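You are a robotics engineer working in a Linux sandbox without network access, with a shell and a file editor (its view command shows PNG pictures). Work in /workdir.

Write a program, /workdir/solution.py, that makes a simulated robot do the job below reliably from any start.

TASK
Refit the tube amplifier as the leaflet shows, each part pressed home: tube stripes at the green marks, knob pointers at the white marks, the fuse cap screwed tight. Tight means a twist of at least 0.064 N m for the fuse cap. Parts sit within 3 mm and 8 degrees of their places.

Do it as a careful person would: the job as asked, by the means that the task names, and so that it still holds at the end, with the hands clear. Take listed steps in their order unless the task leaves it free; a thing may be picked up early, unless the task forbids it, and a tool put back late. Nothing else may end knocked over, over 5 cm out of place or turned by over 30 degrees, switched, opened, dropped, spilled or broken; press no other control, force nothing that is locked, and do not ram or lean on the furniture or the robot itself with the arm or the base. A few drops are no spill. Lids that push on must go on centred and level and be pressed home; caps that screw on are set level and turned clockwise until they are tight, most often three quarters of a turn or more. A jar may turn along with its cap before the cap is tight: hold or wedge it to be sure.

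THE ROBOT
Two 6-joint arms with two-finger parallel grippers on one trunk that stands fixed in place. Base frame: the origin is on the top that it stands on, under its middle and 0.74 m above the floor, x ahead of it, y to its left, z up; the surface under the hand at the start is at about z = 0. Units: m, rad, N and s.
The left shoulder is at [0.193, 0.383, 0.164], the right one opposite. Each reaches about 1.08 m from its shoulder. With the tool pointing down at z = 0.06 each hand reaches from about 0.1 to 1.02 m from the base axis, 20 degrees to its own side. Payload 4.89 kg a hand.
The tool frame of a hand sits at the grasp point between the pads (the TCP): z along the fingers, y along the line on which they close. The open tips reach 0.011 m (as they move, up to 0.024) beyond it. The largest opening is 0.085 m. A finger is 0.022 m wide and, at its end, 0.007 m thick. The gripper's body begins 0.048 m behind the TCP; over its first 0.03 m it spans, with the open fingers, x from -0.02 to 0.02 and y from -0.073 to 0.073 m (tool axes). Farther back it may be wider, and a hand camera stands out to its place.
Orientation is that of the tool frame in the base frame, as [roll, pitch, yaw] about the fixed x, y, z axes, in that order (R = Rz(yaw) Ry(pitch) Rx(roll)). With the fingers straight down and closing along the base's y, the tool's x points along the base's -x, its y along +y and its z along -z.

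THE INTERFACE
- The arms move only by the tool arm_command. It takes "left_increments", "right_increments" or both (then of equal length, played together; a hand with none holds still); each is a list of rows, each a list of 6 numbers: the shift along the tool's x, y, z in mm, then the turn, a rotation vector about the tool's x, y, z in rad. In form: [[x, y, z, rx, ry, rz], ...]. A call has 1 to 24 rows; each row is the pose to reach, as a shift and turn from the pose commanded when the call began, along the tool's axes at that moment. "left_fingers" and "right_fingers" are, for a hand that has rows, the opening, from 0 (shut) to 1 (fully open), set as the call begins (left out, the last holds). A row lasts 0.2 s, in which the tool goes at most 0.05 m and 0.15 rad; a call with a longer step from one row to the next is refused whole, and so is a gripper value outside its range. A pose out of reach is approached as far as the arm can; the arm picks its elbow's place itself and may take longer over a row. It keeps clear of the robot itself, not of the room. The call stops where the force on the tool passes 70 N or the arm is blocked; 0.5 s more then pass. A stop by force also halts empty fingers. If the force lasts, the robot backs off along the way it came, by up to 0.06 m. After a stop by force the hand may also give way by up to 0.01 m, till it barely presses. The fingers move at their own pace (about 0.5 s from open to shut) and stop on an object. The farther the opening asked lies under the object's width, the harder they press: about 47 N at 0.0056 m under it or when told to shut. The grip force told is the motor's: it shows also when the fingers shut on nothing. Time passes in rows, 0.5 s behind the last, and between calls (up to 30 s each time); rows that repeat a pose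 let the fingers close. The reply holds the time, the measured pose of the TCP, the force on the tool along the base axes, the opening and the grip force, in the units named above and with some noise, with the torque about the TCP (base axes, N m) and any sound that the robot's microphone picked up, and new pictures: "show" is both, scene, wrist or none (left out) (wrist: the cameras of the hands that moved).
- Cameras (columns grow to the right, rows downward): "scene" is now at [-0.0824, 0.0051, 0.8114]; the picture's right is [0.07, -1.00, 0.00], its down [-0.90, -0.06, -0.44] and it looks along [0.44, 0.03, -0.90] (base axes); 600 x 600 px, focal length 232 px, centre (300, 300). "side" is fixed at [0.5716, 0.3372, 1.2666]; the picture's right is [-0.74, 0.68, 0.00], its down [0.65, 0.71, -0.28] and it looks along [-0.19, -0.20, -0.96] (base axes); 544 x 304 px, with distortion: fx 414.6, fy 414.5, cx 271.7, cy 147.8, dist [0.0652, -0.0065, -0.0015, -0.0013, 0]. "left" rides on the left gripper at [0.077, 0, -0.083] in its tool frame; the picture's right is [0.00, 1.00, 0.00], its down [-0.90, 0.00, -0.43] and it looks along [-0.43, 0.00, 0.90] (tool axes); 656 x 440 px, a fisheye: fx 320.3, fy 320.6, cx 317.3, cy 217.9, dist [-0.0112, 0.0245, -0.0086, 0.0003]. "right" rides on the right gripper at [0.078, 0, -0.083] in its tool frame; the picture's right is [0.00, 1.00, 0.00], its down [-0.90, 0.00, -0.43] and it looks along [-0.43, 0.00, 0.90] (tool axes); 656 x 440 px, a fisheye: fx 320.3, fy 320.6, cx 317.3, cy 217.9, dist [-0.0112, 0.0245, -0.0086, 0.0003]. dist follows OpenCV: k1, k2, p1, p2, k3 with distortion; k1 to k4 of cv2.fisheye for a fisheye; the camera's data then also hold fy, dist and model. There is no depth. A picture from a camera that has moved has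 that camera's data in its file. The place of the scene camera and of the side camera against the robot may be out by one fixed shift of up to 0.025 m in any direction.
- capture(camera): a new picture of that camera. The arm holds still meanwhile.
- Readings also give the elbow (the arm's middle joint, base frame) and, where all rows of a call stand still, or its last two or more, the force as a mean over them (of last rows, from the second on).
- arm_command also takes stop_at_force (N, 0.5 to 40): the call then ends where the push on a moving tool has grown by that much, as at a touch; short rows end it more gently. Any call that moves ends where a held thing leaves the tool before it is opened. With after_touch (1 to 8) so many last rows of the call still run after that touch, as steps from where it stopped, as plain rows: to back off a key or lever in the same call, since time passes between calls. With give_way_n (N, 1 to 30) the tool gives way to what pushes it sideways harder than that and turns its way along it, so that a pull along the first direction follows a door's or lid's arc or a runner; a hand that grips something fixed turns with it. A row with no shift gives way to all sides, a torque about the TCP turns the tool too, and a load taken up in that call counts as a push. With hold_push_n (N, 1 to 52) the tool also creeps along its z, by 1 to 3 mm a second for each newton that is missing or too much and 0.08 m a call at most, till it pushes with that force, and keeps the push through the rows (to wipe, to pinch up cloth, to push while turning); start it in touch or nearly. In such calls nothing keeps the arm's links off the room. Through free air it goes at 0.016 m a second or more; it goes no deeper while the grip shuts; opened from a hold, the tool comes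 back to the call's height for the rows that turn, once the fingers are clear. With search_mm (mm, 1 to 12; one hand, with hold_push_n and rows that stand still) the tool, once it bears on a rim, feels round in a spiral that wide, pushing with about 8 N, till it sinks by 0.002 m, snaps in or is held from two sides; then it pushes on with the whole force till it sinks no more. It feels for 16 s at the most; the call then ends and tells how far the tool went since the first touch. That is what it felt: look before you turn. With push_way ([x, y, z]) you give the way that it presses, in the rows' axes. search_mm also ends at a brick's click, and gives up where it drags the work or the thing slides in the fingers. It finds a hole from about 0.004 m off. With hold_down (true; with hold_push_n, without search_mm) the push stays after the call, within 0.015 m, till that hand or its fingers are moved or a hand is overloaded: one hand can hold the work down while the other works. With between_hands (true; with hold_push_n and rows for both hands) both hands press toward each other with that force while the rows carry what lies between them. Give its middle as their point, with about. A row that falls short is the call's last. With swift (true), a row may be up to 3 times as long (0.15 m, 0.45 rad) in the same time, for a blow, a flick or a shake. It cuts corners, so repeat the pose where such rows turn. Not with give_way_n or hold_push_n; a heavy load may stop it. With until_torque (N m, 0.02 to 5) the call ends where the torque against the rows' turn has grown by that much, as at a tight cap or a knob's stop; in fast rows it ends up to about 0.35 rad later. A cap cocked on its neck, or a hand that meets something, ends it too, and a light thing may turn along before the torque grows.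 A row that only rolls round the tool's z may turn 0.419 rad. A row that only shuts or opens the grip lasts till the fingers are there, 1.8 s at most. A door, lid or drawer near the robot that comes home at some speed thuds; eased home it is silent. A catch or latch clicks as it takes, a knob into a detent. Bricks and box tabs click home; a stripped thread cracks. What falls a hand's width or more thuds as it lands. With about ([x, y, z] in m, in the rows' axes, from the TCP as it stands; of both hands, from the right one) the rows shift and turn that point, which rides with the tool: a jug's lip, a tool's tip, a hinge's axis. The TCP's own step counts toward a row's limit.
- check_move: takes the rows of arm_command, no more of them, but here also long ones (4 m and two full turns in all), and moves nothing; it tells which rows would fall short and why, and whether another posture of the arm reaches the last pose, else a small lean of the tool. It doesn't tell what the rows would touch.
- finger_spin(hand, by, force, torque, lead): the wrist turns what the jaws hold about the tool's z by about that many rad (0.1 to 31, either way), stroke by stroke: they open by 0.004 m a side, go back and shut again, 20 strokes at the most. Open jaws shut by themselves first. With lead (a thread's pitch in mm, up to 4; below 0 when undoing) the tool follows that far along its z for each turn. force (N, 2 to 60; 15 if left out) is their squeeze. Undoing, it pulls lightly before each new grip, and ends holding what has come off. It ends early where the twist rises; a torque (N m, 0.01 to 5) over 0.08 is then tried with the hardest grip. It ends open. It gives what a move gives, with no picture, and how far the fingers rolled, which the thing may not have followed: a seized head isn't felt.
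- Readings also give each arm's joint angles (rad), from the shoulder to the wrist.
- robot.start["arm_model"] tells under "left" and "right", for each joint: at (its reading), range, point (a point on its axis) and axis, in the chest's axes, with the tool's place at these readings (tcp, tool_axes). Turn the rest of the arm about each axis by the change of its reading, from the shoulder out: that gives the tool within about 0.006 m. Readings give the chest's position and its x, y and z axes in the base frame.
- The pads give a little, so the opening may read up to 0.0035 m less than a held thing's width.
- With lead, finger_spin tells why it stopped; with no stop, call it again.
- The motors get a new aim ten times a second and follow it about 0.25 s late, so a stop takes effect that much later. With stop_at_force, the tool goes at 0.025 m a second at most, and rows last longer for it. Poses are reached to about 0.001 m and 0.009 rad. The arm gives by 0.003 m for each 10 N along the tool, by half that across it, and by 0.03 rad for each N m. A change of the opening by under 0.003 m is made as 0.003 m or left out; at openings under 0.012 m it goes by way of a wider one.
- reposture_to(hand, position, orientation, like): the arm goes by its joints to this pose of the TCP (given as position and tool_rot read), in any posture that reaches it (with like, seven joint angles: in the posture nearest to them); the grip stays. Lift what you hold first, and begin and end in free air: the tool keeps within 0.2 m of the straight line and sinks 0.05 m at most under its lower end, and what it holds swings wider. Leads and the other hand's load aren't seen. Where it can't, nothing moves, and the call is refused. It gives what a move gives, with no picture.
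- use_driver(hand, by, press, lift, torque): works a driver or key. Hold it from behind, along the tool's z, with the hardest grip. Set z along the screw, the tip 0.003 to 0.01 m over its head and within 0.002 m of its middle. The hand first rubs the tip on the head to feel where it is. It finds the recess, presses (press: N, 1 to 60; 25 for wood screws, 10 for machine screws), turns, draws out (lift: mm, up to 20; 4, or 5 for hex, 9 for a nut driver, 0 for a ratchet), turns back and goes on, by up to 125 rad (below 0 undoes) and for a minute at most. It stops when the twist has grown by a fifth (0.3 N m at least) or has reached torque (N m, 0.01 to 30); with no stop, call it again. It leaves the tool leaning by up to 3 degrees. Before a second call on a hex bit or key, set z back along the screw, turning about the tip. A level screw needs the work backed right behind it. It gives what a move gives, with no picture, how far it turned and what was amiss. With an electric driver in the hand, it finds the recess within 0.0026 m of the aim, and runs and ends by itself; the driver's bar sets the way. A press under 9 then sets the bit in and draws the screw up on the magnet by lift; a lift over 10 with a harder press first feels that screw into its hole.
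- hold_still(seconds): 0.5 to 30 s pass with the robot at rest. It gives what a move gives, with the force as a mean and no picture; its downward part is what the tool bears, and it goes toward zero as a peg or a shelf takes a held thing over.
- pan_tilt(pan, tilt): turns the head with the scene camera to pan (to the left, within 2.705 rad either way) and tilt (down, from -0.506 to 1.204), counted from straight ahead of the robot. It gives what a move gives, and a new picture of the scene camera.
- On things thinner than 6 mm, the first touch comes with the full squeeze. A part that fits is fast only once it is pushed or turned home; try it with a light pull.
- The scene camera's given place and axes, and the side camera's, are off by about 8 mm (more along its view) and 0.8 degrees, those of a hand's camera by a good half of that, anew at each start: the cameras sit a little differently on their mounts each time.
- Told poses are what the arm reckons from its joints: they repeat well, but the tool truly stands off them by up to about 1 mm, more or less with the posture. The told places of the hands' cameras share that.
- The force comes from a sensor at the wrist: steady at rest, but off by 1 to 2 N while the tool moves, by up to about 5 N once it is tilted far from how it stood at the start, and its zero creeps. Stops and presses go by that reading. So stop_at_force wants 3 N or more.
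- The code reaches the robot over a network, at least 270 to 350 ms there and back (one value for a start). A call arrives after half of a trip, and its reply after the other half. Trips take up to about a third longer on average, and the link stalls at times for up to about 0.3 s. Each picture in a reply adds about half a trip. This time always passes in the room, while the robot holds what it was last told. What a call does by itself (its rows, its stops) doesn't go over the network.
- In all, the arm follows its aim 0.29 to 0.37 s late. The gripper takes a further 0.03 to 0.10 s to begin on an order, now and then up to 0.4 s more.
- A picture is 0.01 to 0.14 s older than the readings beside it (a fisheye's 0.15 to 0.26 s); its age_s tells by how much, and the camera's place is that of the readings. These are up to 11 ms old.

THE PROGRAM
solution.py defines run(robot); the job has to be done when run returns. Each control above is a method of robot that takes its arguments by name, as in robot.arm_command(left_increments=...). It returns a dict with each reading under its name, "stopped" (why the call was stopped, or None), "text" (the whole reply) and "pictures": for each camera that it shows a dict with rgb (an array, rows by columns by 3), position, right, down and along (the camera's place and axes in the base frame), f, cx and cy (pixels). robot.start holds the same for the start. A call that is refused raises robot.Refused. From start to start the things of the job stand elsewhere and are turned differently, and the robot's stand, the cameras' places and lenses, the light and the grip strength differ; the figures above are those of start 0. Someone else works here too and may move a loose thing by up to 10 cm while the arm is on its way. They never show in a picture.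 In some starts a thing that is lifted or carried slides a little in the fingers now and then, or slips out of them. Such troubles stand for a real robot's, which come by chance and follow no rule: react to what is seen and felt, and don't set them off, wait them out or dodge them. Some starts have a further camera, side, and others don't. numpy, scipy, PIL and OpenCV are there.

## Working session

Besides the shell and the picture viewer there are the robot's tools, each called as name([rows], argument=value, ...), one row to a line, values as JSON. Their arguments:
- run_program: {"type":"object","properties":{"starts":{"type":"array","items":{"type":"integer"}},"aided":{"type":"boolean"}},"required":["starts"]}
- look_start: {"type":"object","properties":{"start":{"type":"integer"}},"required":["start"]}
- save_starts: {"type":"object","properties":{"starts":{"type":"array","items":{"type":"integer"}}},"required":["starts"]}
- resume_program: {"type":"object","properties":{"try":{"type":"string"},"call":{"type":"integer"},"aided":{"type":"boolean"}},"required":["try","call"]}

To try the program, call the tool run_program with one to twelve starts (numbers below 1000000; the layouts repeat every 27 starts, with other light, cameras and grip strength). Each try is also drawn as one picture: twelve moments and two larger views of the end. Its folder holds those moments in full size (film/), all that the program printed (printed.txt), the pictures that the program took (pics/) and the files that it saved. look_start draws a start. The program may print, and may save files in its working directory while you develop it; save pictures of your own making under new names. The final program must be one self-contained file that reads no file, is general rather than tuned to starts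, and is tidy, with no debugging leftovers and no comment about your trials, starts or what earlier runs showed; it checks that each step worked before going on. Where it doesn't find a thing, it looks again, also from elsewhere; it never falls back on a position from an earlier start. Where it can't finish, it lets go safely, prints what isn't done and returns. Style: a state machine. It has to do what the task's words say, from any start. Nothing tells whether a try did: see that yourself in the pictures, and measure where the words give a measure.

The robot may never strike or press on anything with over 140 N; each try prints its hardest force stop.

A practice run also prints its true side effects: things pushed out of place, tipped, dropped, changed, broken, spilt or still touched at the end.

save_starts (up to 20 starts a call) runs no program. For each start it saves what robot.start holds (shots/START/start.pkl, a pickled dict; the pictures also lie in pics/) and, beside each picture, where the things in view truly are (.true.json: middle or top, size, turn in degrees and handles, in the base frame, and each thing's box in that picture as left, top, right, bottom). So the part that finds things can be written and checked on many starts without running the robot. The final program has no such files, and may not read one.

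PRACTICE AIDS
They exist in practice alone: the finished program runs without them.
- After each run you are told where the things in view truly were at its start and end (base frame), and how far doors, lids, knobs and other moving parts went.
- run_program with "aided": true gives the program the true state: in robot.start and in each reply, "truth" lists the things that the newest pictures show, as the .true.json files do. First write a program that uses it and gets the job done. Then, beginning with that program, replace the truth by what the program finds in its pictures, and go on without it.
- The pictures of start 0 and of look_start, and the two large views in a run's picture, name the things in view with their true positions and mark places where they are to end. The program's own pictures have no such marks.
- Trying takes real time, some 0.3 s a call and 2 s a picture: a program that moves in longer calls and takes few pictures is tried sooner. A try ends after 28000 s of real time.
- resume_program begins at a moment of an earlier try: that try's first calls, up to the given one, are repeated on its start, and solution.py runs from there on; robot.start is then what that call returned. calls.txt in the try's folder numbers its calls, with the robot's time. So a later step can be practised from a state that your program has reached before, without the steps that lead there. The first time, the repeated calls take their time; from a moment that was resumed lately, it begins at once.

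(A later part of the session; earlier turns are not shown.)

```bash
cd /workdir; cat src/d_camera.py src/e_amp.py
```

```text
# ---------------------------------------------------------------- hand cameras

CAMERA_PLACE = np.array([0.0775, 0.0, -0.083])
CAMERA_AXES = Rotation.from_euler("xyz", [-0.4445, 0.0, np.pi / 2]).as_matrix()

# A tint is the logarithm of red over green, blue over green and green, each less that of the bare table.
# Every colour has its usual tint and the spread around it.
COLOURS = {
    "table": ((0.0, 0.0, -0.1), (0.04, 0.04, 0.55)),
    "wood": ((0.05, -0.2, 0.45), (0.07, 0.07, 0.45)),
    "glass": ((-0.14, 0.11, 0.0), (0.06, 0.06, 0.4)),
    "dome": ((-0.17, 0.12, -0.2), (0.08, 0.09, 0.6)),
    "metal": ((-0.19, 0.15, 0.45), (0.08, 0.08, 0.55)),
    "lid": ((-0.19, 0.15, 0.45), (0.08, 0.08, 0.7)),
    "black": ((-0.09, 0.11, -0.65), (0.08, 0.09, 0.27)),
    "brown": ((0.27, -0.13, -0.25), (0.12, 0.12, 0.4)),
    "red": ((0.75, 0.0, -0.4), (0.25, 0.2, 0.6)),
    "blue": ((-0.42, 0.65, -0.1), (0.17, 0.17, 0.6)),
    "deck": ((-0.23, 0.18, 0.1), (0.06, 0.06, 0.35)),
    "cream": ((-0.15, -0.01, 0.6), (0.06, 0.08, 0.4)),
    "paper": ((-0.2, 0.1, 0.85), (0.07, 0.09, 0.25)),
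}


@dataclass
class Camera:
    """What is known of a hand's camera: its shift and turn from the nominal seat, and how it sees the table."""
    mount: np.ndarray = field(default_factory=lambda: np.zeros(6))
    table_tint: np.ndarray = field(default_factory=lambda: np.zeros(3, np.float32))


class View:
    """One picture of a hand's fisheye camera, with the TCP and the convex bodies of the robot that may hide things."""

    def __init__(self, camera, picture, tcp, robot_bodies):
        self.camera, self.robot_bodies = camera, robot_bodies
        self.rgb = np.asarray(picture["rgb"])
        self.focal = np.array([picture["f"], picture["fy"]])
        self.centre = np.array([picture["cx"], picture["cy"]])
        self.distortion = np.r_[np.asarray(picture["dist"])[::-1], 1.0]
        u, _, vt = np.linalg.svd(np.array([picture["right"], picture["down"], picture["along"]]).T)
        self.tcp, self.tool = tcp, u @ vt @ CAMERA_AXES.T
        self.likenesses = {}
        self.set_mount(camera.mount)

    def set_mount(self, mount):
        self.place = self.tcp + self.tool @ (CAMERA_PLACE + mount[:3])
        self.axes = self.tool @ Rotation.from_rotvec(mount[3:]).as_matrix() @ CAMERA_AXES

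    def pixel(self, points):
        local = (points - self.place) @ self.axes
        radius = np.hypot(local[..., 0], local[..., 1]) + 1e-12
        angle = np.arctan2(radius, local[..., 2])
        bent = angle * np.polyval(self.distortion, np.minimum(angle, 1.3) ** 2)
        return local[..., :2] * (bent / radius)[..., None] * self.focal + self.centre

    def ray(self, pixels):
        offset = (np.asarray(pixels, float) - self.centre) / self.focal
        bent = angle = np.linalg.norm(offset, axis=-1) + 1e-12
        for _ in range(5):
            angle = bent / np.polyval(self.distortion, angle ** 2)
        local = np.concatenate([offset * (np.sin(angle) / bent)[..., None], np.cos(angle)[..., None]], -1)
        return local @ self.axes.T

    def on_level(self, pixels, z):
        rays = self.ray(pixels)
        return self.place + rays * ((z - self.place[2]) / np.minimum(rays[..., 2], -1e-6))[..., None]

    @staticmethod
    def read(image, pixels):
        """The values of an image at these pixels; zero outside it.  An image of bytes holds values from 0 to 1."""
        flat = pixels.astype(np.float32).reshape(-1, 2)
        values = cv2.remap(image, np.resize(flat, (len(flat) // 1024 + 1, 1024, 2)), None, cv2.INTER_LINEAR)
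        if image.dtype == np.uint8:
            values = values / np.float32(255)
        return values.reshape(-1, *image.shape[2:])[:len(flat)].reshape(pixels.shape[:-1] + image.shape[2:])

    def sample(self, image, points):
        return self.read(image, self.pixel(points))

    def shows(self, points):
        return self.sample(self.open_pixels, points) > 0.99

    def without(self, mask, bodies):
        """A mask, cleared where these convex bodies appear; each is given by points on it."""
        mask = mask.copy()
        for points in bodies:
            ahead = points[unit(points - self.place) @ self.axes[:, 2] > 0.2]
            if len(ahead) > 2:
                cv2.fillConvexPoly(mask, cv2.convexHull(np.round(self.pixel(ahead)).astype(np.int32)), 0.0)
        return mask

    @cached_property
    def open_pixels(self):
        """One where the picture shows the room, zero where it shows the robot or the lens's rim."""
        lens = np.zeros(self.rgb.shape[:2], np.uint8)
        cv2.circle(lens, tuple(self.centre.astype(int).tolist()), int(1.02 * self.focal[0]), 255, -1)
        return cv2.erode(self.without(lens, self.robot_bodies), np.ones((3, 3)))

    @cached_property
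    def grey(self):
        return self.rgb.mean(2, dtype=np.float32)

    @property
    def raw_tint(self):
        red, green, blue = np.moveaxis(np.log(cv2.GaussianBlur(self.rgb.astype(np.float32), (0, 0), 0.6) + 4), 2, 0)
        return np.dstack([red - green, blue - green, green])

    @cached_property
    def tint(self):
        return self.raw_tint - self.camera.table_tint

    def nearness(self, colour):
        usual, spread = np.array(COLOURS[colour], np.float32)
        return np.exp(-0.5 * (((self.tint - usual) / spread) ** 2).sum(-1))

    @cached_property
    def ground(self):
        """For each pixel, how near it is to the colour of the table or of the rack."""
        return self.nearness("table") + self.nearness("wood")

    def likeness(self, colour):
        """For each pixel, from 0 to 1, how much more it looks like this colour than like the ground."""
        if colour not in self.likenesses:
            near = self.nearness(colour)
            share = near / (self.ground + 0.08 + (0 if colour in ("table", "wood") else near))
            self.likenesses[colour] = np.rint(255 * share).astype(np.uint8)
        return self.likenesses[colour]


TABLE = Frame(np.zeros(3), 0.0).box((-130, -700, -50), (740, 700, 0))


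def table_points(z, step):
    return grid(at_height(TABLE.middle, z), X, Y, TABLE.half[0], TABLE.half[1], step)


def table_tint(views):
    """The commonest brownish tint on the table top."""
    points = table_points(0.0, 0.01)
    tints = np.vstack([view.sample(view.raw_tint, points[view.shows(points)]) for view in views])
    tints = tints[(tints[:, 0] > 0.04) & (tints[:, 1] < -0.02)]
    usual = np.median(tints, 0)
    for _ in range(3):
        usual = np.median(tints[np.abs(tints - usual)[:, :2].max(1) < 0.05], 0)
    return usual


# ---------------------------------------------------------------- the amplifier

DECK_Z, SOCKET_Z, CLAMP_Z, SHAFT_Z, HOLDER_Z = 0.057, 0.071, 0.067, 0.073, 0.077
SEATS = {
    "brown tube": [(68, 0)],
    "capacitor": [(74, 58), (74, -58)],
    "black tube": [(0, 116), (0, 48), (0, -48), (0, -116)],
    "red tube": [(-50, 82), (-50, 0), (-50, -82)],
    "shield can": [(-50, 82), (-50, 0), (-50, -82)],
    "fuse": [(-50, -145)],
    "fuse cap": [(-50, -145)],
    "knob": [(-98, 124), (-98, 41), (-98, -41), (-98, -124)],
}
# The height of a part's foot where it meets its seat, where it is home and where the fingers let it go.
MOUTH_Z = {**dict.fromkeys(SEATS, SOCKET_Z), "capacitor": CLAMP_Z, "fuse": HOLDER_Z, "fuse cap": HOLDER_Z, "knob": SHAFT_Z}
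HOME_Z = {**dict.fromkeys(SEATS, DECK_Z), "capacitor": 0.056, "fuse cap": 0.066, "knob": 0.0595}
RELEASE_Z = {**HOME_Z, "fuse": 0.066}
TUBES = ("brown tube", "black tube", "red tube")
SOCKETS = np.array([(x * MM, y * MM, SOCKET_Z) for kind in TUBES for x, y in SEATS[kind]])
LANDMARKS = np.vstack([SOCKETS, [(-77.4 * MM, y * MM, DECK_Z) for _, y in SEATS["knob"]]])
DECK_CORNERS = [(-117, -166, 57), (108, -166, 57), (108, 166, 57), (-117, 166, 57)]
PATTERN_STEP = 0.4 * MM


def find_amplifier(view):
    """A first guess of the amplifier's frame, from the pattern of its eight white sockets."""
    step = 2 * MM
    points = grid(at_height(view.tcp, SOCKET_Z), X, Y, 0.3, 0.36, step)
    seen, light = view.shows(points).astype(np.float32), np.log(view.sample(view.grey, points) + 8)
    mean = lambda width: cv2.GaussianBlur(light * seen, (0, 0), width) / (cv2.GaussianBlur(seen, (0, 0), width) + 1e-6)
    discs = np.clip(mean(4) - mean(11), -0.3, 0.3) * seen
    best = (-np.inf, None)
    for angle in np.radians(np.arange(-60, 61, 1.5)):
        shifts = Frame(np.zeros(3), angle)(SOCKETS)[:, :2] / step
        total = sum(cv2.warpAffine(discs, np.array([[1, 0, -u], [0, 1, -v]]), discs.shape[::-1]) for u, v in shifts)
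        row, column = np.unravel_index(total.argmax(), total.shape)
        if total[row, column] > best[0]:
            best = (total[row, column], Frame(at_height(points[row, column], 0.0), angle))
    return best[1]


@lru_cache(maxsize=None)
def landmark_pattern(is_socket):
    """A socket's ring of eight pin holes or a knob's white mark, with the mask of what counts in it."""
    patch = grid(np.zeros(3), X, Y, 12 * MM, 12 * MM, PATTERN_STEP) / MM
    if is_socket:
        holes = 8.75 * level(np.radians(22.5 + 45 * np.arange(8)))
        pattern = -sum(np.exp(-((patch - hole) ** 2).sum(-1) / (2 * 1.15 ** 2)) for hole in holes)
        mask = np.abs(np.linalg.norm(patch, axis=-1) - 9) < 2.5
    else:
        pattern = ndimage.gaussian_filter((np.abs(patch) < (3.5, 1.4, 1)).all(-1) * 1.0, 1.2)
        mask = (np.abs(patch) < (5.5, 5, 1)).all(-1)
    return pattern.astype(np.float32), mask.astype(np.float32)


def find_landmark(view, amplifier, number, reach):
    """The pixel of a landmark that lies within reach of where it is expected, or None."""
    guess, across, along = amplifier(LANDMARKS[number]), level(amplifier.angle), level(amplifier.angle + np.pi / 2)
    if not view.shows(guess + 10 * MM * np.array([X, Y, -X, -Y])).all():
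        return None
    pattern, mask = landmark_pattern(number < len(SOCKETS))
    image = view.sample(view.grey, grid(guess, across, along, 12 * MM + reach, 12 * MM + reach, PATTERN_STEP))
    match = cv2.matchTemplate(image, pattern, cv2.TM_CCOEFF_NORMED, mask=mask)
    index, score = peak(np.nan_to_num(match, nan=0.0, posinf=0.0, neginf=0.0))
    offset = (index - (np.array(match.shape) - 1) / 2) * PATTERN_STEP
    if score < (0.75 if number < len(SOCKETS) else 0.85) or np.abs(offset).max() > reach - PATTERN_STEP:
        return None
    return view.pixel(guess + offset[1] * across + offset[0] * along)


def locate(views, amplifier, reach, near):
    """The amplifier's frame by the landmarks in these views, those near a point counting most, and how many agree."""
    sightings = [(k, view.on_level(pixel, LANDMARKS[k, 2])) for view in views for k in range(len(LANDMARKS))
                 for pixel in [find_landmark(view, amplifier, k, reach)] if pixel is not None]
    if not sightings:
        return amplifier, 0
    marks, seen = LANDMARKS[[k for k, _ in sightings]], np.array([place for _, place in sightings])
    weights = 1 / np.hypot(1, np.linalg.norm((seen - near)[:, :2], axis=1, keepdims=True) / 0.05)
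    frame = lambda values: Frame(amplifier.origin + values * (1, 1, 0), amplifier.angle + values[2])
    misses = lambda values: (frame(values)(marks) - seen)[:, :2] / MM
    values = least_squares(lambda values: np.r_[(misses(values) * weights).ravel(), 0.1 * values[2] / reach],
                           np.zeros(3), loss="soft_l1", f_scale=0.3, x_scale=MM).x
    return frame(values), int((np.linalg.norm(misses(values), axis=1) < 1.5).sum())


def calibrate(views, amplifier):
    """Fit a camera's mount and the amplifier's frame to the sockets in its views.

    Returns the mount, the frame, the number of sightings and their scatter in pixels."""
    def unpack(values):
        for view in views:
            view.set_mount(values[:6])
        return Frame(values[6:9].copy(), values[9])

    def errors(values):
        sockets = unpack(values)(SOCKETS)
        misses = [views[n].pixel(sockets[k]) - pixels for n, (k, pixels) in sightings.items()]
        prior = np.r_[values[:3] / 0.02, values[3:6] / 0.03, values[8] / 0.002]
        return np.r_[np.concatenate(misses).ravel(), prior]

    values = np.r_[np.zeros(6), amplifier.origin, amplifier.angle]
    for reach in (22 * MM, 6 * MM, 2.4 * MM):
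        frame, sightings = unpack(values), {}
        for n, view in enumerate(views):
            found = [(k, find_landmark(view, frame, k, reach)) for k in range(len(SOCKETS))]
            found = [(k, pixel) for k, pixel in found if pixel is not None]
            if found:
                sightings[n] = ([k for k, _ in found], np.array([pixel for _, pixel in found]))
        count = sum(len(k) for k, _ in sightings.values())
        if count < 6:
            return np.zeros(6), amplifier, count, np.inf
        fit = least_squares(errors, values, loss="soft_l1", f_scale=0.4, x_scale=MM)
        values = fit.x
    return values[:6], unpack(values), count, float(np.sqrt(np.mean(fit.fun[:-7] ** 2)))
```

```bash
cd /workdir; cat src/f_fit.py src/g_find.py
```

```text
# ---------------------------------------------------------------- fitting a part's shape to pictures

HOLE_CONTRAST, MARK_CONTRAST, EDGE_WEIGHT = 0.3, 0.3, 0.3


def spun(vectors, angles):
    """Vectors of the xz plane, turned about z."""
    return vectors[..., :1] * level(angles) + vectors[..., 2:] * Z


def unhidden(shape, points, viewer):
    """Which points of a shape's skin the shape itself doesn't hide; all in the shape's own axes."""
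    towards = points[:, None] + unit(viewer - points)[:, None] * np.arange(4, 60, 4)[:, None] * MM
    return (np.hypot(towards[..., 0], towards[..., 1]) > shape.radius_at(towards[..., 2]) - 1.5 * MM).all(1)


def edges(shape, viewer, crisp):
    """The edges of a shape as seen from a point of its xz plane: places, the ways out across them, the colours inside.

    The crisp ones leave out the glass, and follow the rims more closely."""
    corners, slopes, normals = shape.corners, shape.slopes, shape.normals
    found = []
    for k, colour in enumerate(shape.colours):
        count = int((shape.heights[k + 1] - shape.heights[k]) / (3 * MM))
        if colour and count and not (crisp and colour == "glass"):
            stations = np.linspace(corners[k], corners[k + 1], 2 * count + 1)[1::2]
            cosine = (stations[:, 0] - normals[k, 2] / normals[k, 0] * (viewer[2] - stations[:, 2])) / (viewer[0] + 1e-9)
            stations, angles = stations[np.abs(cosine) < 1], np.arccos(cosine[np.abs(cosine) < 1])
            for side in (angles, -angles):
                found += [(p, n, colour) for p, n in zip(spun(stations, side), spun(normals[k], side))]
        if k and shape.radii[k] > 0:
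            before = shape.colours[k - 1]
            angles = np.linspace(0, 2 * np.pi, max(12, int(shape.radii[k] * (6 if crisp else 2) / MM)), endpoint=False)
            rim = spun(corners[k], angles)
            rays = unit(viewer - rim)
            lower, upper = ((spun(normals[j], angles) * rays).sum(-1) > 0.03 for j in (k - 1, k))
            across = unit(np.cross(level(angles + np.pi / 2), rays))
            for inside, shown, outward in ((before, lower & ~(upper & (before == colour)), slopes[k - 1]), (colour, upper & ~lower, -slopes[k])):
                ways = across * np.sign((across * spun(outward, angles)).sum(-1, keepdims=True))
                found += [(p, n, inside) for p, n in zip(rim[shown], ways[shown]) if inside]
    points, ways, colours = (np.array(column) for column in zip(*found))
    seen = unhidden(shape, points, viewer)
    return points[seen], ways[seen], colours[seen]


def spots(shape, viewer):
    """Places on the faces of a shape that have its telling colour and are turned to the viewer."""
    angles = np.linspace(0, 2 * np.pi, 12, endpoint=False)
    found = [np.zeros((0, 3))]
    for k in np.flatnonzero(np.array(shape.colours) == shape.telling):
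        for share in (0.45, 0.75):
            ring = spun(shape.corners[k] + share * (shape.corners[k + 1] - shape.corners[k]), angles)
            found.append(ring[(spun(shape.normals[k], angles) * unit(viewer - ring)).sum(-1) > 0.25])
    points = np.vstack(found)
    return points[unhidden(shape, points, viewer)]


class Evidence:
    """How well one view bears out poses of a part that lie near its present one."""

    def __init__(self, view, part, in_sight, crisp=False):
        axes = frame_about(part.axis, view.place - part.middle)
        viewer = (view.place - part.middle) @ axes
        visible = lambda local: view.shows(part.middle + local @ axes.T) & in_sight(part.middle + local @ axes.T, view.place)
        points, ways, colours = edges(part.shape, viewer, crisp)
        seen, faces = visible(points), spots(part.shape, viewer)
        self.view, self.points, self.colours = view, points[seen] @ axes.T, colours[seen]
        self.telling, self.spots = part.shape.telling, faces[visible(faces)] @ axes.T
        places = part.middle + self.points
        self.ways = unit(view.pixel(places + 0.1 * MM * ways[seen] @ axes.T) - view.pixel(places))
        self.pixel_size = np.linalg.norm(part.middle - view.place) / view.focal[0]
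        self.share = seen.mean()
        self.weight = self.share * (MM / self.pixel_size) ** 2

    def edge_scores(self, middles, turns, blur):
        """Each edge counts for its contrast, and for having the right colour inside and not outside."""
        view = self.view
        pixels = view.pixel(middles[:, None] + self.points @ turns)
        total = 0.0
        for reach in (max(1.0, 0.4 * blur / self.pixel_size), max(2.0, blur / self.pixel_size)):
            inside, outside = pixels - reach * self.ways, pixels + reach * self.ways
            contrast = np.linalg.norm((view.read(view.tint, inside) - view.read(view.tint, outside)) / (0.12, 0.12, 0.4), axis=-1)
            total = total + (contrast / (1 + contrast)).sum(1)
            for colour in set(self.colours):
                image, chosen = view.likeness(colour), self.colours == colour
                total = total + (view.read(image, inside[:, chosen]) - 0.8 * view.read(image, outside[:, chosen])).sum(1)
        return total / (4 * len(self.points))

    def spot_likeness(self, middles, turns):
        return self.view.sample(self.view.likeness(self.telling), middles[:, None] + self.spots @ turns)

    def nearest_edges(self, points):
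        """Where the picture's steepest slopes lie next to the edges at these points, and from 0 to 1 how clear they are."""
        pixels, steps = self.view.pixel(points), np.arange(-4.5, 4.6, 0.5)
        lines = pixels[:, None] + steps[:, None] * self.ways[:, None]
        colours = np.mean([self.view.read(self.view.rgb, lines + side * self.ways[:, None, ::-1] * (1, -1)) for side in (-1, 0, 1)], 0)
        slopes = np.linalg.norm(colours[:, 3:] - colours[:, :-3], axis=-1) / (colours.mean((1, 2))[:, None] + 0.1)
        steps = steps[3:] - 0.75
        best = np.clip((slopes * np.exp(-steps ** 2 / 8)).argmax(1), 1, len(steps) - 2)
        before, top, after = (slopes[np.arange(len(best)), best + k] for k in (-1, 0, 1))
        found = steps[best] + np.clip(0.25 * (before - after) / np.minimum(before - 2 * top + after, -1e-6), -0.5, 0.5)
        return pixels + found[:, None] * self.ways, top ** 2 / (top ** 2 + 0.2 ** 2)


def always(points, eye):
    return np.ones(len(points), bool)


def narrow_down(score, offsets, spread, rounds, count=120):
    """Sample offsets around these, keep the best and sample again more narrowly.  Returns them, the spread and the score."""
    random = np.random.default_rng(rounds)
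    for _ in range(rounds):
        trials = offsets + random.normal(size=(count, len(offsets))) @ spread.T
        scores = score(trials)
        best = np.argsort(-scores)[:count // 8]
        offsets = trials[best].mean(0)
        spread = np.linalg.cholesky(np.cov(trials[best].T) + 0.12 * spread @ spread.T)
    return offsets, spread, float(scores[best].mean())


def fit(part, views, poses, spread, doubt, in_sight=always, stages=(2, 3, 4)):
    """The pose of a part that agrees best with the views.

    poses gives middles and axes for rows of offsets from the present pose, spread is how widely to sample these
    at first, and doubt the offsets that cost a hundredth of the score."""
    def score(trials):
        middles, axes = poses(trials)
        turns = Rotation.from_rotvec(np.cross(axes, part.axis)).as_matrix()
        blur = min(np.linalg.norm(middles.std(0)), 0.7 * part.shape.radius)
        edge_score = np.average([e.edge_scores(middles, turns, blur) for e in evidence], 0, [e.weight for e in evidence])
        likeness = np.hstack([e.spot_likeness(middles, turns) for e in evidence])
        spot_score = 0.15 * (likeness - 0.5).sum(1) / (likeness.shape[1] + 1)
        return edge_score + spot_score - 0.01 * ((trials / doubt) ** 2).sum(1)

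    offsets, spread = np.zeros(len(spread)), np.diag(np.array(spread, float))
    views = [view for view in views if view.shows(np.array([part.at(0.0), part.middle, part.at(part.shape.length)])).any()]
    views = sorted(views, key=lambda view: np.linalg.norm(view.place - part.middle))[:6]
    for rounds in stages:
        evidence = [Evidence(view, part, in_sight) for view in views]
        evidence = sorted((e for e in evidence if e.share > 0.2), key=lambda e: -e.weight)[:4]
        if not evidence:
            return replace(part, score=0.0)
        offsets, spread, best = narrow_down(score, offsets, spread, rounds)
        middle, axis = poses(offsets[None])
        part, views = replace(part, middle=middle[0], axis=axis[0], score=best), [e.view for e in evidence]
    return part


def polish(part, views, poses, doubt, in_sight=always):
    """A fitted part, moved by the offsets of poses till its edges lie on those of the pictures to a fraction of a pixel.

    The offsets start at zero, and are doubted as they grow beyond the given sizes."""
    def places(offsets):
        middles, axes = poses(offsets[None])
        return [middles[0] + e.points @ turn(np.cross(axes[0], part.axis), 1.0) for e in evidence]

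    def errors(offsets):
        misses = np.concatenate([((e.view.pixel(points) - pixels) * e.ways).sum(1) for e, points, pixels in zip(evidence, places(offsets), found)])
        return np.r_[np.sign(misses) * np.sqrt(EDGE_WEIGHT * np.concatenate(clear) * np.log1p((misses / 0.5) ** 2)), offsets / doubt]

    offsets = np.zeros(len(doubt))
    evidence = [e for e in (Evidence(view, part, in_sight, crisp=True) for view in views) if e.share > 0.2]
    for _ in range(3 if evidence else 0):
        found, clear = zip(*[e.nearest_edges(points) for e, points in zip(evidence, places(offsets))])
        offsets = least_squares(errors, offsets, x_scale=doubt, max_nfev=8).x
    middles, axes = poses(offsets[None])
    return replace(part, middle=middles[0], axis=axes[0])


def fit_resting(part, views, floor, reach, in_sight=always, lean=0.01):
    """Fit a part that lies or leans on a level floor."""
    start, rise = part.middle, np.arcsin(part.axis[2])

    def poses(offsets):
        rises = (rise + offsets[:, 3])[:, None]
        axes = level(heading(part.axis) + offsets[:, 2]) * np.cos(rises) + Z * np.sin(rises)
        return np.c_[start[:2] + offsets[:, :2], floor + part.shape.support(rises[:, 0])], axes

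    return fit(part, views, poses, (reach, reach, 25 * reach, lean), (0.03, 0.03, 1.0, 3 * lean), in_sight)


def fit_upright(part, views, reach, in_sight=always):
    """Fit the place of a part whose height and axis are known."""
    def poses(offsets):
        return part.middle + np.c_[offsets, np.zeros(len(offsets))], np.tile(part.axis, (len(offsets), 1))

    return fit(part, views, poses, (reach, reach), (3 * reach, 3 * reach), in_sight)


def fit_held(part, tool, views, reach):
    """Fit a part between the pads of a tool with these axes.  They leave it free to shift and turn along them."""
    def poses(offsets):
        return part.middle + offsets[:, :3] @ tool.T, Rotation.from_rotvec(offsets[:, 3:] @ tool.T[:2]).apply(part.axis)

    swing = reach / max(part.shape.length, 0.05)
    spread = np.array([reach, 0.5 * MM, reach, 0.01, 1.5 * swing])
    return fit(part, views, poses, spread, 2 * spread, stages=(3, 4, 5))


def fit_plate(views, colour, corners, frame, reach, swing):
    """The frame in which a flat four-cornered face of this colour stands, and how well its edges show."""
    corners, share = np.array(corners) * MM, np.linspace(0.05, 0.95, 10)[:, None]
    sides = np.roll(corners, -1, 0) - corners
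    edge = np.vstack([corner + share * side for corner, side in zip(corners, sides)])
    inward = np.repeat(unit(np.roll(sides, -1, 0)), len(share), 0)

    def score(trials):
        blur = np.clip(1.5 * trials[:, :2].std(0).max(), 2 * MM, 0.08)
        turns = Rotation.from_rotvec((frame.angle + trials[:, 2:]) * Z).as_matrix().transpose(0, 2, 1)
        total, seen = 0.0, 0.0
        for depth in (blur, 0.4 * blur):
            inside, outside = (frame.origin + (trials * (1, 1, 0))[:, None] + (edge + d * inward) @ turns for d in (depth, -depth))
            for view in views:
                a, b, image = view.pixel(inside), view.pixel(outside), view.likeness(colour)
                both = view.read(view.open_pixels, a) * view.read(view.open_pixels, b)
                total, seen = total + (both * (view.read(image, a) - view.read(image, b))).sum(1), seen + both.sum(1)
        return total / (seen.max() + 1)

    views = sorted(views, key=lambda view: -view.shows(frame(edge)).sum())[:8]
    offsets, _, best = narrow_down(score, np.zeros(3), np.diag([reach, reach, swing]), 11, 200)
    return Frame(frame.origin + offsets * (1, 1, 0), frame.angle + offsets[2]), best


def read_mark(part, view, in_sight=always):
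    """The part with what this view shows of a tube's white stripe or a knob's dark pointer.

    Where a tube's base mirrors the lamps overhead it tells nothing, since a glint looks much like a stripe."""
    shape, axes = part.shape, frame_about(part.axis, view.place - part.middle)
    angles = np.radians(np.arange(-200, 201))
    if part.kind == "knob":
        line, sign = np.linspace([4.5 * MM, 0, shape.length / 2], [9.5 * MM, 0, shape.length / 2], 8), -1
    else:
        base = shape.colours.index("glass")
        line, sign = np.linspace(shape.corners[base - 1] + 2.5 * MM * Z, shape.corners[base] - 2.5 * MM * Z, 8), 1
    points, sides = part.middle + spun(line[:, None], angles) @ axes.T, level(angles) @ axes.T
    seen = view.shows(points) & in_sight(points.reshape(-1, 3), view.place).reshape(8, -1)
    if part.kind != "knob":
        rays = unit(view.place - points)
        slant = (sides * rays).sum(-1)
        seen &= (slant > 0.12) & (2 * slant * sides[:, 2] - rays[..., 2] < 0.3)
    light = np.ma.masked_array(sign * view.sample(view.tint, points)[..., 1:].sum(-1), ~seen | (seen.sum(0) < 3))
    profile = np.ma.median(light, 0).filled(np.nan)
    mean = np.convolve(profile, np.ones(9) / 9, "same")
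    rise = mean[20:-20] - np.maximum(mean[4:-36], mean[36:-4])
    if not (rise > MARK_CONTRAST).any():
        blank = sides[20:-20][np.isfinite(rise)][5:-5:5]
        refuted = part.mark is not None and (blank @ part.mark > 0.97).sum() > 4
        return replace(part, mark=None if refuted else part.mark, blank=np.vstack([part.blank, blank]))
    best = 20 + np.nanargmax(rise)
    window = slice(best - 16, best + 17)
    excess = np.nan_to_num(profile[window] - mean[best] + 0.7 * np.nanmax(rise)).clip(1e-9)
    return replace(part, mark=axes @ level(np.average(angles[window], weights=excess)))


def top_evidence(part, view, in_sight=always):
    """Above zero where the end of a can or capacitor that the view shows confirms its axis, below where it reverses it.

    The top of a can has a small hole and its foot is wide open; only the foot of a capacitor is blue."""
    side = np.sign((view.place - part.middle) @ part.axis)
    end = part.middle + side * part.shape.length / 2 * part.axis
    circle = level(np.linspace(0, 2 * np.pi, 24, endpoint=False)) @ frame_about(part.axis).T
    slant = side * unit(view.place - end) @ part.axis
    if slant < 0.3 or not (view.shows(end + 9 * MM * circle) & in_sight(end + 9 * MM * circle, view.place)).all():
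        return 0.0
    if part.kind == "capacitor":
        return side * slant * (1 - 2 * view.sample(view.likeness("blue"), end + 5 * MM * circle).mean())
    middles = end + np.array(list(product(np.arange(-2, 2.1, 0.5), repeat=2))) @ frame_about(part.axis, view.place - end).T[:2] * MM
    rings = view.sample(view.tint, middles[:, None, None] + np.array([3.5, 6.5, 10.5, 13.5])[:, None, None] * MM * circle)
    inner, rim, outer = np.median(np.linalg.norm(np.diff(rings, axis=1) / (0.1, 0.1, 0.3), axis=-1), -1).T
    return side * slant * np.tanh(2 * ((rim - (inner + outer) / 2).max() - HOLE_CONTRAST))


# ---------------------------------------------------------------- finding things on the table

RACK_Z, RACK_HALF, RACK_PITCH = 0.02, 100, 0.066
LEAFLET_HALF, LEAFLET_DEPTH, LEAFLET_HEIGHT = 211, 150, 275
MAP_STEP = 2 * MM


def summits(values, least, apart, count):
    """The indices of the highest summits of a map, so many pixels apart."""
    values, found = values.astype(np.float32), []
    while len(found) < count and values.max() > least:
        found.append(np.unravel_index(values.argmax(), values.shape))
        cv2.circle(values, (int(found[-1][1]), int(found[-1][0])), int(apart), 0.0, -1)
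    return found


class TableMap:
    """What the views show on a level plane over the table, where these solids don't hide it."""

    def __init__(self, views, z, solids=()):
        self.points = table_points(z, MAP_STEP)
        self.sights = []
        for view in views:
            near = np.linalg.norm((self.points - view.place)[..., :2], axis=-1) < 1.2 * (view.place[2] - z)
            pixels = view.pixel(self.points[near])
            seen = view.read(view.without(view.open_pixels, [solid.skin() for solid in solids]), pixels) > 0.99
            near[near] = seen
            weight = (view.place[2] - z) ** 4 / ((self.points[near] - view.place) ** 2).sum(-1) ** 3
            self.sights.append((view, near, pixels[seen], weight))
        self.colours = {}

    @cached_property
    def covered(self):
        """One where no view sees the ground, zero where some view does or none looks."""
        least = np.full(self.points.shape[:2], 2, np.float32)
        for view, where, pixels, _ in self.sights:
            least[where] = np.minimum(least[where], view.read(cv2.blur(0.15 / (0.15 + view.ground), (3, 3)), pixels))
        return np.where(least > 1.5, 0, least)

    def colour(self, name):
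        if name not in self.colours:
            total, weights = np.zeros((2,) + self.points.shape[:2], np.float32)
            for view, where, pixels, weight in self.sights:
                total[where] += weight * view.read(view.likeness(name), pixels)
                weights[where] += weight
            self.colours[name] = total / (weights + 1e-6)
        return self.colours[name]

    def response(self, shape, axis, floor):
        """How well each place would suit a part with this axis: covered under it, bare around it, and of its colours."""
        z = self.points[0, 0, 2] - floor - shape.support(np.arcsin(axis[2]))
        patch = grid(z * Z, X, Y, *[shape.length / 2 * np.hypot(axis[0], axis[1]) + shape.radius + 10 * MM] * 2, MAP_STEP)
        height = patch @ axis
        inside = np.linalg.norm(patch - height[..., None] * axis, axis=-1) < shape.radius_at(height)
        apart = ndimage.distance_transform_edt(~inside)
        stretch = np.searchsorted(shape.heights, height) - 1
        zones = {name: inside & np.isin(stretch, [k for k, c in enumerate(shape.colours) if c == name])
                 for name in set(shape.colours) - {None, "dome"}}
        zones = {name: zone for name, zone in zones.items() if zone.any()}
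        solid, ring = sum(zones.values()), (apart > 1) & (apart < 4.5)
        total = cv2.filter2D(self.covered, -1, solid / solid.sum() - ring / ring.sum())
        return total + sum(cv2.filter2D(self.colour(name), -1, zone / zone.sum()) for name, zone in zones.items()) / len(zones)

    def guesses(self, kind, axes, floor, allowed, count):
        """The likeliest poses of a part of this kind, the best first."""
        shape = SHAPES[kind]
        responses = np.array([self.response(shape, axis, floor) for axis in axes])
        indices = summits(responses.max(0) * allowed, 0.4, 1.6 * shape.radius / MAP_STEP, count)
        return [Part(kind, at_height(self.points[index], floor + shape.support(np.arcsin(axis[2]))), axis)
                for index in indices for axis in [axes[responses[:, index[0], index[1]].argmax()]]]


def cap_guesses(views, allowed, count):
    """The likeliest places of a standing fuse cap: a red dot in a black ring."""
    shape = SHAPES["fuse cap"]
    table = TableMap(views, shape.length)
    radius = np.linalg.norm(grid(np.zeros(3), X, Y, 16 * MM, 16 * MM, MAP_STEP), axis=-1) / MM
    dot, ring, around = (zone / zone.sum() for zone in (radius < 4.5, (radius > 6) & (radius < 10), radius > 10))
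    response = cv2.filter2D(table.colour("red"), -1, dot - 2 * around) + 0.5 * cv2.filter2D(table.colour("black"), -1, ring)
    return [Part("fuse cap", at_height(table.points[index], shape.length / 2), Z) for index in summits(response * allowed, 0.3, 10, count)]


def lying_axes(kind, rise):
    angles = np.radians(np.arange(0, 360 if kind in TUBES or rise else 180, 12.0))
    return level(angles) * np.cos(rise) + Z * np.sin(rise)


def find_table(views):
    """Masks of the map: the whole table top, and where it is bare."""
    bare = cv2.blur(np.minimum(TableMap(views, 0.0).colour("table"), 1), (5, 5)) > 0.45
    patches = ndimage.label(cv2.morphologyEx(bare.astype(np.uint8), cv2.MORPH_OPEN, np.ones((15, 15))))[0]
    sizes = np.bincount(patches.ravel())
    large = (patches > 0) & (sizes[patches] > 0.03 * sizes[1:].max())
    corners = cv2.boxPoints(cv2.minAreaRect(cv2.findNonZero(large.astype(np.uint8))))
    top = cv2.fillConvexPoly(np.zeros(bare.shape, np.uint8), corners.astype(np.int32), 1)
    return cv2.erode(top, np.ones((21, 21))) > 0, bare


def read_map(mask, point):
    column, row = np.round((point - TABLE.middle + TABLE.half)[:2] / MAP_STEP).astype(int)
    return 0 <= row < mask.shape[0] and 0 <= column < mask.shape[1] and mask[row, column]


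def find_rack(views):
    table = TableMap(views, RACK_Z)
    wood = cv2.blur(np.minimum(table.colour("wood"), 1), (int(2 * RACK_HALF * MM / MAP_STEP),) * 2, borderType=cv2.BORDER_CONSTANT)
    guess = Frame(at_height(table.points[np.unravel_index(wood.argmax(), wood.shape)], 0.0), 0.0)
    corners = [(x * RACK_HALF, y * RACK_HALF, RACK_Z / MM) for x, y in ((-1, -1), (1, -1), (1, 1), (-1, 1))]
    return fit_plate(views, "wood", corners, guess, 0.015, 0.35)


def find_leaflet(views, amplifier):
    corners = [(0, -LEAFLET_HALF, 0), (0, LEAFLET_HALF, 0), (LEAFLET_DEPTH, LEAFLET_HALF, LEAFLET_HEIGHT),
               (LEAFLET_DEPTH, -LEAFLET_HALF, LEAFLET_HEIGHT)]
    guesses = [Frame(amplifier([behind, 0, 0]), amplifier.angle) for behind in (0.14, 0.24)]
    return max((fit_plate(views, "paper", corners, guess, 0.05, 0.1) for guess in guesses), key=lambda found: found[1])
```

```bash
cd /workdir; cat src/h_bench.py src/i_room.py src/k_arms.py
```

```text
# ---------------------------------------------------------------- the bench

LYING = TUBES + ("capacitor", "shield can")
LEAST_SCORE = {"brown tube": 0.35, "black tube": 0.39, "red tube": 0.37, "capacitor": 0.45, "shield can": 0.37,
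               "fuse": 0.1, "fuse cap": 0.38, "knob": 0.37}
LEAST_SCORE_IN_RACK = {"brown tube": 0.29, "black tube": 0.19, "red tube": 0.28}
RACK_FLOOR = {"fuse": 0.004, **dict.fromkeys(TUBES, 0.006)}


def standing(kind, place, floor):
    return Part(kind, at_height(place, floor + SHAPES[kind].length / 2), Z)


class Bench:
    """Where the fixtures stand, and which parts lie loose or are fitted."""

    def __init__(self, amplifier):
        self.amplifier, self.rack, self.leaflet = amplifier, None, None
        self.top = self.bare = None
        self.loose, self.fitted, self.mistakes = [], [], []

    def large_solids(self):
        amplifier, leaflet = self.amplifier, self.leaflet
        lean = np.arctan2(LEAFLET_DEPTH, LEAFLET_HEIGHT)
        board = Box(leaflet(np.array([LEAFLET_DEPTH / 2 + 4, 0, LEAFLET_HEIGHT / 2]) * MM), turn(Z, leaflet.angle) @ turn(Y, lean),
                    np.array([5, LEAFLET_HALF, np.hypot(LEAFLET_DEPTH, LEAFLET_HEIGHT) / 2 + 4]) * MM)
        back = leaflet.box((LEAFLET_DEPTH / 2, -LEAFLET_HALF, 0), (LEAFLET_DEPTH + 50, LEAFLET_HALF + 5, LEAFLET_HEIGHT / 2))
        transformers = [amplifier.box((48, side * 97, 57), (102, side * 163, 117)) for side in (-1, 1)]
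        return [amplifier.box((-117, -166, 0), (108, 166, 57)), board, back] + transformers

    def rack_solid(self):
        return self.rack.box((-RACK_HALF, -RACK_HALF, 0), (RACK_HALF, RACK_HALF, RACK_Z / MM))

    def fittings(self):
        """The sockets, clamps, shafts and the fuse holder."""
        sizes = {"brown tube": (17, SOCKET_Z), "black tube": (17, SOCKET_Z), "red tube": (17, SOCKET_Z),
                 "capacitor": (18, CLAMP_Z), "fuse": (8.5, HOLDER_Z), "knob": (5, SHAFT_Z)}
        return [Cylinder(self.amplifier([x * MM, y * MM, DECK_Z]), self.amplifier([x * MM, y * MM, top]), radius * MM)
                for kind, (radius, top) in sizes.items() for x, y in SEATS[kind]]

    def fitted_parts(self):
        return [standing(kind, self.amplifier([x * MM, y * MM, 0]), HOME_Z[kind]) for kind, (x, y) in self.fitted]

    def solids(self, leave_out=None):
        parts = [solid for part in self.loose + self.fitted_parts() if part is not leave_out for solid in part.solids()]
        return self.large_solids() + [self.rack_solid()] + self.fittings() + POST + parts

    def in_sight(self, points, eye, others=()):
        """Which points no fixture hides from the eye."""
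        sight_lines = points[:, None] + unit(eye - points)[:, None] * np.geomspace(2 * MM, 0.16, 16)[:, None]
        return np.all([solid.distance(sight_lines).min(1) > 0 for solid in [*self.large_solids(), self.rack_solid(), *others]], 0)

    def sight_of(self, part):
        """A test like in_sight for the points of a loose part, which the other parts may hide as well."""
        others = [solid for thing in self.loose + self.fitted_parts() if thing is not part and gap(thing.middle, part.middle) < 0.2
                  for solid in thing.solids()]
        return lambda points, eye: self.in_sight(points, eye, others)

    def in_rack(self, part):
        return part.is_upright and np.abs(self.rack.local(part.middle)[:2]).max() < RACK_HALF * MM and part.kind in RACK_FLOOR

    def free_holes(self):
        holes = [self.rack([x * RACK_PITCH, y * RACK_PITCH, 0]) for x, y in product((-1, 0, 1), repeat=2)]
        return [hole for hole in holes if all(gap(hole, part.middle) > 0.02 for part in self.loose)]

    def seat(self, kind, z):
        """The point at this height over the next free seat of a kind."""
        x, y = SEATS[kind][sum(fitted == kind for fitted, _ in self.fitted)]
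        return self.amplifier([x * MM, y * MM, z])

    def missing(self, kind):
        return len(SEATS[kind]) - sum(part.kind == kind for part in self.loose + self.fitted_parts())

    def merit(self, part):
        """By how much a fit is better than it has to be."""
        return part.score - (LEAST_SCORE_IN_RACK if part.kind in TUBES and self.in_rack(part) else LEAST_SCORE)[part.kind]

    def is_possible(self, part):
        """Whether a part is over the table and in nothing else."""
        core = np.array([part.at(share * part.shape.length) for share in (0.3, 0.5, 0.7)])
        return read_map(self.top, part.middle) and all(solid.distance(core).min() > 0.4 * part.shape.radius for solid in self.solids())

    def refutations(self, part):
        """How often a closer look has shown that there is no such part at this place."""
        return sum(wrong.kind == part.kind and gap(wrong.middle, part.middle) < 0.01 for wrong in self.mistakes)

    def accept(self, candidates):
        """Add the best of these fits, as far as parts of their kinds are missing."""
        for part in sorted(candidates, key=lambda part: self.refutations(part) - self.merit(part)):
            if self.merit(part) > 0 and self.missing(part.kind) and self.is_possible(part):
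                self.loose.append(part)

    def find_in_rack(self, views):
        """Add the tubes and the fuse that stand in the rack's holes."""
        self.accept([fit_upright(standing(kind, hole, RACK_FLOOR[kind]), views, MM, self.in_sight)
                     for hole in self.free_holes() for kind in TUBES if self.missing(kind)])
        holes = self.free_holes()
        if self.missing("fuse") and holes:
            table = TableMap(views, RACK_Z)
            wood = [table.colour("wood")[np.linalg.norm((table.points - hole)[..., :2], axis=-1) < 9 * MM].mean() for hole in holes]
            self.loose.append(standing("fuse", holes[np.argmax(wood)], RACK_FLOOR["fuse"]))

    def unclaimed(self, table):
        """The places of a map that lie over the table top and in nothing known."""
        return self.top & np.all([solid.distance(table.points) > 4 * MM for solid in self.solids()], 0)

    def find_flat(self, views, table, spare):
        """Add parts that stand or lie flat on the table, from so many more guesses than there are parts missing."""
        allowed, fits = self.unclaimed(table), []
        for kind in filter(self.missing, SEATS):
            count = self.missing(kind) + spare
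            if kind in LYING:
                guesses = table.guesses(kind, lying_axes(kind, SHAPES[kind].resting_rise), 0.0, allowed, count)
                fits += [fit_resting(guess, views, 0.0, 4 * MM, self.in_sight) for guess in guesses]
            elif kind != "fuse":
                guesses = table.guesses(kind, [Z], 0.0, allowed, count) if kind == "knob" else cap_guesses(views, allowed, count)
                fits += [fit_upright(guess, views, 3 * MM, self.in_sight) for guess in guesses]
        self.accept(fits)

    def find_leaning(self, views):
        table = TableMap(views, 0.028, self.large_solids())
        allowed = self.unclaimed(table)
        self.accept([fit_resting(guess, views, 0.0, 5 * MM, self.in_sight, lean=0.2)
                     for kind in filter(self.missing, LYING) for rise in (-0.7, -0.3, 0.3, 0.7)
                     for guess in table.guesses(kind, lying_axes(kind, rise), 0.0, allowed, 2)])

    def refit(self, part, views, reach):
        """A loose part, fitted anew to these views."""
        if part.is_upright:
            return fit_upright(part, views, reach, self.sight_of(part))
        return fit_resting(part, views, 0.0, reach, self.sight_of(part), lean=0.01 + 0.2 * abs(part.axis[2]))

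    def survey(self, views):
        """Find the rack, the leaflet and all loose parts anew."""
        self.rack, self.leaflet = find_rack(views)[0], find_leaflet(views, self.amplifier)[0]
        self.top, self.bare = find_table(views)
        self.loose = []
        self.find_in_rack(views)
        table = TableMap(views, 0.015, self.large_solids())
        for spare in (2, 6):
            self.find_flat(views, table, spare)
        if any(map(self.missing, LYING)):
            self.find_leaning(views)


# ---------------------------------------------------------------- room to move

REST_POSTURES = [np.array([pan, lift, elbow, lift + elbow, np.pi / 2, 0.0])
                 for pan, lift, elbow in ((-0.9, -0.25, 1.65), (-1.7, -0.1, 1.5), (-2.8, 0.15, 1.35))]
TRAVEL_MARGIN, LINK_MARGIN, SELF_MARGIN = 0.022, 0.008, 0.005


class Obstacles:
    def __init__(self, solids):
        self.solids = solids
        skins = [solid.skin() for solid in solids]
        self.low = np.array([skin.min(0) for skin in skins]) - 2 * MM
        self.high = np.array([skin.max(0) for skin in skins]) + 2 * MM

    def distances(self, points, enough):
        """How far each point is from the nearest solid, or enough if it is farther."""
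        flat = points.reshape(-1, 3).T.copy()
        distances = np.full(flat.shape[1], float(enough))
        low, high = self.low - enough, self.high + enough
        for k in np.flatnonzero(((flat.min(1) < high) & (flat.max(1) > low)).all(1)):
            near = ((flat > low[k, :, None]) & (flat < high[k, :, None])).all(0)
            if near.any():
                distances[near] = np.minimum(distances[near], self.solids[k].distance(flat.T[near]))
        return distances.reshape(points.shape[:-1])

    def room(self, points, enough):
        return self.distances(points, enough).min()

    def link_room(self, hand, joints, enough):
        """For rows of joint angles, how near the arm's links above the shoulder come, less their margin."""
        rooms = [self.distances(np.linspace(end, start, count, endpoint=k > 0), enough + radius + LINK_MARGIN).min(0) - radius - LINK_MARGIN
                 for k, ((start, end, radius), count) in enumerate(zip(forward(hand, joints)[2], (7, 4, 10, 4, 4, 4)))]
        return np.min(rooms, 0)


def carried_points(opening, load=None):
    """Points of the gripper and its load, in tool axes."""
    return np.vstack([hand_points(round(opening / MM), 20)] + [solid.skin(3) for solid in (load.solids() if load else [])])


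def self_room(hand, joints):
    """For rows of joint angles, how near the wrist and the gripper come to the arm's own upper arm and shoulder."""
    tcps, axes, links = forward(hand, joints)
    balls = [(hand_points(round(WIDEST / MM), 45) @ axes.transpose(0, 2, 1) + tcps[:, None], 0.0)]
    balls += [(np.linspace(start, end, 4, axis=1), radius) for start, end, radius in links[3:6]]
    room = np.inf
    for (points, thickness), (start, end, radius) in product(balls, (links[0], links[6], links[7])):
        along, offsets = (end - start)[:, None], points - start[:, None]
        share = np.clip((offsets * along).sum(-1, keepdims=True) / (along ** 2).sum(-1, keepdims=True), 0, 1)
        room = np.minimum(room, np.linalg.norm(offsets - share * along, axis=-1).min(1) - radius - thickness)
    return room


def sweep(start, end, step):
    """Rows of joint angles on the straight line between two postures."""
    return np.linspace(start, end, int(np.abs((end - start) * (1, 1, 1, 0.6, 0.6, 0.3)).max() / step) + 2)


def find_route(hand, start, goal, points, obstacles):
    """Waypoints in joint space that keep the arm and these points of its tool clear, or None."""
    def room(joints):
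        tcps, axes, _ = forward(hand, joints)
        tool = obstacles.distances(tcps[:, None] + points @ axes.transpose(0, 2, 1), TRAVEL_MARGIN).min(1)
        return np.min([tool, obstacles.link_room(hand, joints, TRAVEL_MARGIN), self_room(hand, joints) + TRAVEL_MARGIN - SELF_MARGIN], 0)

    def is_clear(*waypoints):
        joints = np.vstack([sweep(a, b, 0.04) for a, b in zip(waypoints, waypoints[1:])])
        needed = [end_room - 2 * MM + 0.02 * np.abs(joints - end)[:, :4].max(1) for end, end_room in zip((start, goal), ends)]
        needed = np.minimum(np.minimum(*needed), TRAVEL_MARGIN - 2 * MM)
        return all((room(joints[rows]) >= needed[rows]).all() for rows in (slice(None, None, 5), slice(None)))

    def raised(joints, z):
        pose = poses_at(hand, joints)[0]
        lifted = pose.shifted(max(z - pose.position[2], 0) * Z).joints
        return joints if lifted is None else lifted

    ends = room(np.array([start, goal]))
    for z in (0.0, 0.16, 0.24, 0.32, 0.4):
        first, last = raised(start, z), raised(goal, z)
        for waypoints in ([start, first, goal], [start, last, goal], [start, first, last, goal]):
            if is_clear(*waypoints):
                return waypoints
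    first, last = (next(raised(end, z) for z in (0.32, 0.24, 0.16, 0.0) if not z or is_clear(end, raised(end, z))) for end in (start, goal))
    random = np.random.default_rng(0)
    for spread in np.linspace(0.1, 0.9, 200):
        via = np.clip(first + (last - first) * random.random(6) + spread * random.normal(size=6) * (1, 1, 1, 0.5, 0.5, 1), *JOINT_RANGE.T)
        if is_clear(via, via) and is_clear(first, via) and is_clear(via, last):
            return [start, first, via, last, goal]
    return None


# ---------------------------------------------------------------- driving the arms

ROW_SHIFT, ROW_TURN, ROWS_PER_CALL = 0.044, 0.13, 22


class Setback(Exception):
    """A step did not work out."""


class OutOfReach(Setback):
    def __init__(self, pose):
        super().__init__(f"the {pose.hand} arm fell short of {pose.position.round(3)}")
        self.pose = pose


def stations(rows):
    """Shares of a way that is so many rows long.  The last steps are short, so that the arm settles on its aim."""
    left = np.r_[np.linspace(rows, 0.27, max(int(np.ceil(rows - 0.27)), 0) + 1)[1:], 0.09, 0.0]
    return 1 - left[left < rows] / rows if rows > 0 else np.ones(1)


class Arms:
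    """The robot's two arms: their state, their loads, their cameras and their moves."""

    def __init__(self, robot):
        self.robot, self.reading = robot, dict(robot.start)
        self.cameras = {hand: Camera() for hand in HANDS}
        self.load = dict.fromkeys(HANDS)
        self.snaps = 0

    def pose(self, hand):
        axes = Rotation.from_euler("xyz", self.reading[f"{hand}_tool_rot"]).as_matrix()
        return Pose(hand, np.array(self.reading[f"{hand}_position"], float), axes, self.reading[f"{hand}_grip_width"])

    def joints(self, hand):
        joints = self.pose(hand).joints
        return np.delete(self.reading[f"{hand}_joint angles"], 2) if joints is None else joints

    def twist(self, hand):
        """The torque with which the tool turns its load clockwise, seen from above."""
        return self.reading[f"{hand}_wrist_torque"][2]

    def carried(self, hand):
        """The hand's load in the base frame."""
        return self.load[hand].moved(self.pose(hand))

    def solids(self, hand):
        return link_solids(hand, self.joints(hand)) + self.pose(hand).boxes() + (self.carried(hand).solids() if self.load[hand] else [])

    def note(self, reply):
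        """Take in the readings of a reply, and notice a load that has left its hand."""
        self.reading.update(reply)
        self.snaps += "heard: snap" in reply["text"]
        for hand, load in self.load.items():
            if load and self.pose(hand).opening < 0.5 * grip_width(load):
                self.load[hand] = None
                raise Setback(f"the {load.kind} slipped out of the {hand} hand")

    def look(self, hand):
        """Take a picture.  Only the palm can hide a load; any part of the robot can hide what is on the table."""
        self.note(self.robot.capture(camera=hand))
        *fingers, palm = self.pose(hand).bodies()[:11]
        links = POST + link_solids(hand, self.joints(hand)) + link_solids(other(hand), self.joints(other(hand)))
        rest = fingers + self.pose(other(hand)).bodies() + [link.skin() for link in links]
        return View(self.cameras[hand], self.reading["pictures"][hand], self.pose(hand).position,
                    [palm] if any(self.load.values()) else [palm] + rest)

    def play(self, poses, opening=None, **options):
        """Take a tool through these poses.  Returns whether the robot stopped on the way."""
        hand = poses[0].hand
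        if opening is not None:
            options[f"{hand}_fingers"] = float(np.clip(opening / WIDEST, 0, 1))
        for first in range(0, len(poses), ROWS_PER_CALL):
            start, batch = self.pose(hand), poses[first:first + ROWS_PER_CALL]
            rows = [np.r_[(pose.position - start.position) @ start.axes / MM, rotvec(start.axes.T @ pose.axes)].tolist() for pose in batch]
            try:
                self.note(self.robot.arm_command(**{f"{hand}_increments": rows}, **options))
            except self.robot.Refused as refusal:
                raise Setback(f"the {hand} arm refused a move: {refusal}") from None
            if "out of reach" in self.reading["text"] and np.linalg.norm(self.pose(hand).position - batch[-1].position) > 3 * MM:
                raise OutOfReach(poses[-1])
            if self.reading["stopped"]:
                return True
        return False

    def line(self, goal, step=ROW_SHIFT, **options):
        """Move a tool in a straight line, by this much a row.  Returns whether the robot stopped on the way."""
        start = self.pose(goal.hand)
        shift, swing = goal.position - start.position, rotvec(goal.axes @ start.axes.T)
        shares = stations(max(np.linalg.norm(shift) / step, np.linalg.norm(swing) / ROW_TURN))
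        return self.play([Pose(goal.hand, start.position + share * shift, turn(swing, share) @ start.axes) for share in shares], **options)

    def approach(self, goal):
        """Move a tool in a straight line that is meant to be free, but stop at a touch."""
        if self.line(goal, 0.02, stop_at_force=8):
            raise Setback(f"the {goal.hand} hand touched something on its way")

    def follow(self, hand, waypoints, opening=None):
        """Move an arm along straight lines in joint space."""
        poses = []
        for start, end in zip(waypoints, waypoints[1:]):
            joints = sweep(start, end, 0.01)
            tcps, axes, _ = forward(hand, joints)
            turns = Rotation.from_matrix(axes[1:] @ axes[:-1].transpose(0, 2, 1)).magnitude()
            rows = np.r_[0, np.cumsum(np.maximum(np.linalg.norm(np.diff(tcps, axis=0), axis=1) / ROW_SHIFT, turns / ROW_TURN))]
            if rows[-1] > 1e-3:
                poses += poses_at(hand, np.stack([np.interp(stations(rows[-1]) * rows[-1], rows, angles) for angles in joints.T], -1))
        if self.play(poses or [self.pose(hand)], opening):
            raise Setback(f"the {hand} arm was stopped on its way: {self.reading['stopped']}")

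    def set_fingers(self, hand, opening):
        self.play([self.pose(hand)] * 2, opening)

    def grip(self, hand, part):
        """Shut the fingers on a part that lies between them, and check that they hold it."""
        opening = self.pose(hand).opening
        self.set_fingers(hand, 0.0)
        load = part.relative(self.pose(hand))
        load = replace(load, middle=load.middle * (1, 0, 1), axis=unit(load.axis * (1, 0, 1)))
        if not -3.5 * MM < self.pose(hand).opening - grip_width(load) < 4 * MM:
            self.set_fingers(hand, opening)
            raise Setback(f"the {hand} hand did not get hold of the {part.kind}")
        self.load[hand] = load

    def let_go(self, hand, spare):
        self.load[hand] = None
        self.set_fingers(hand, self.pose(hand).opening + spare)
```

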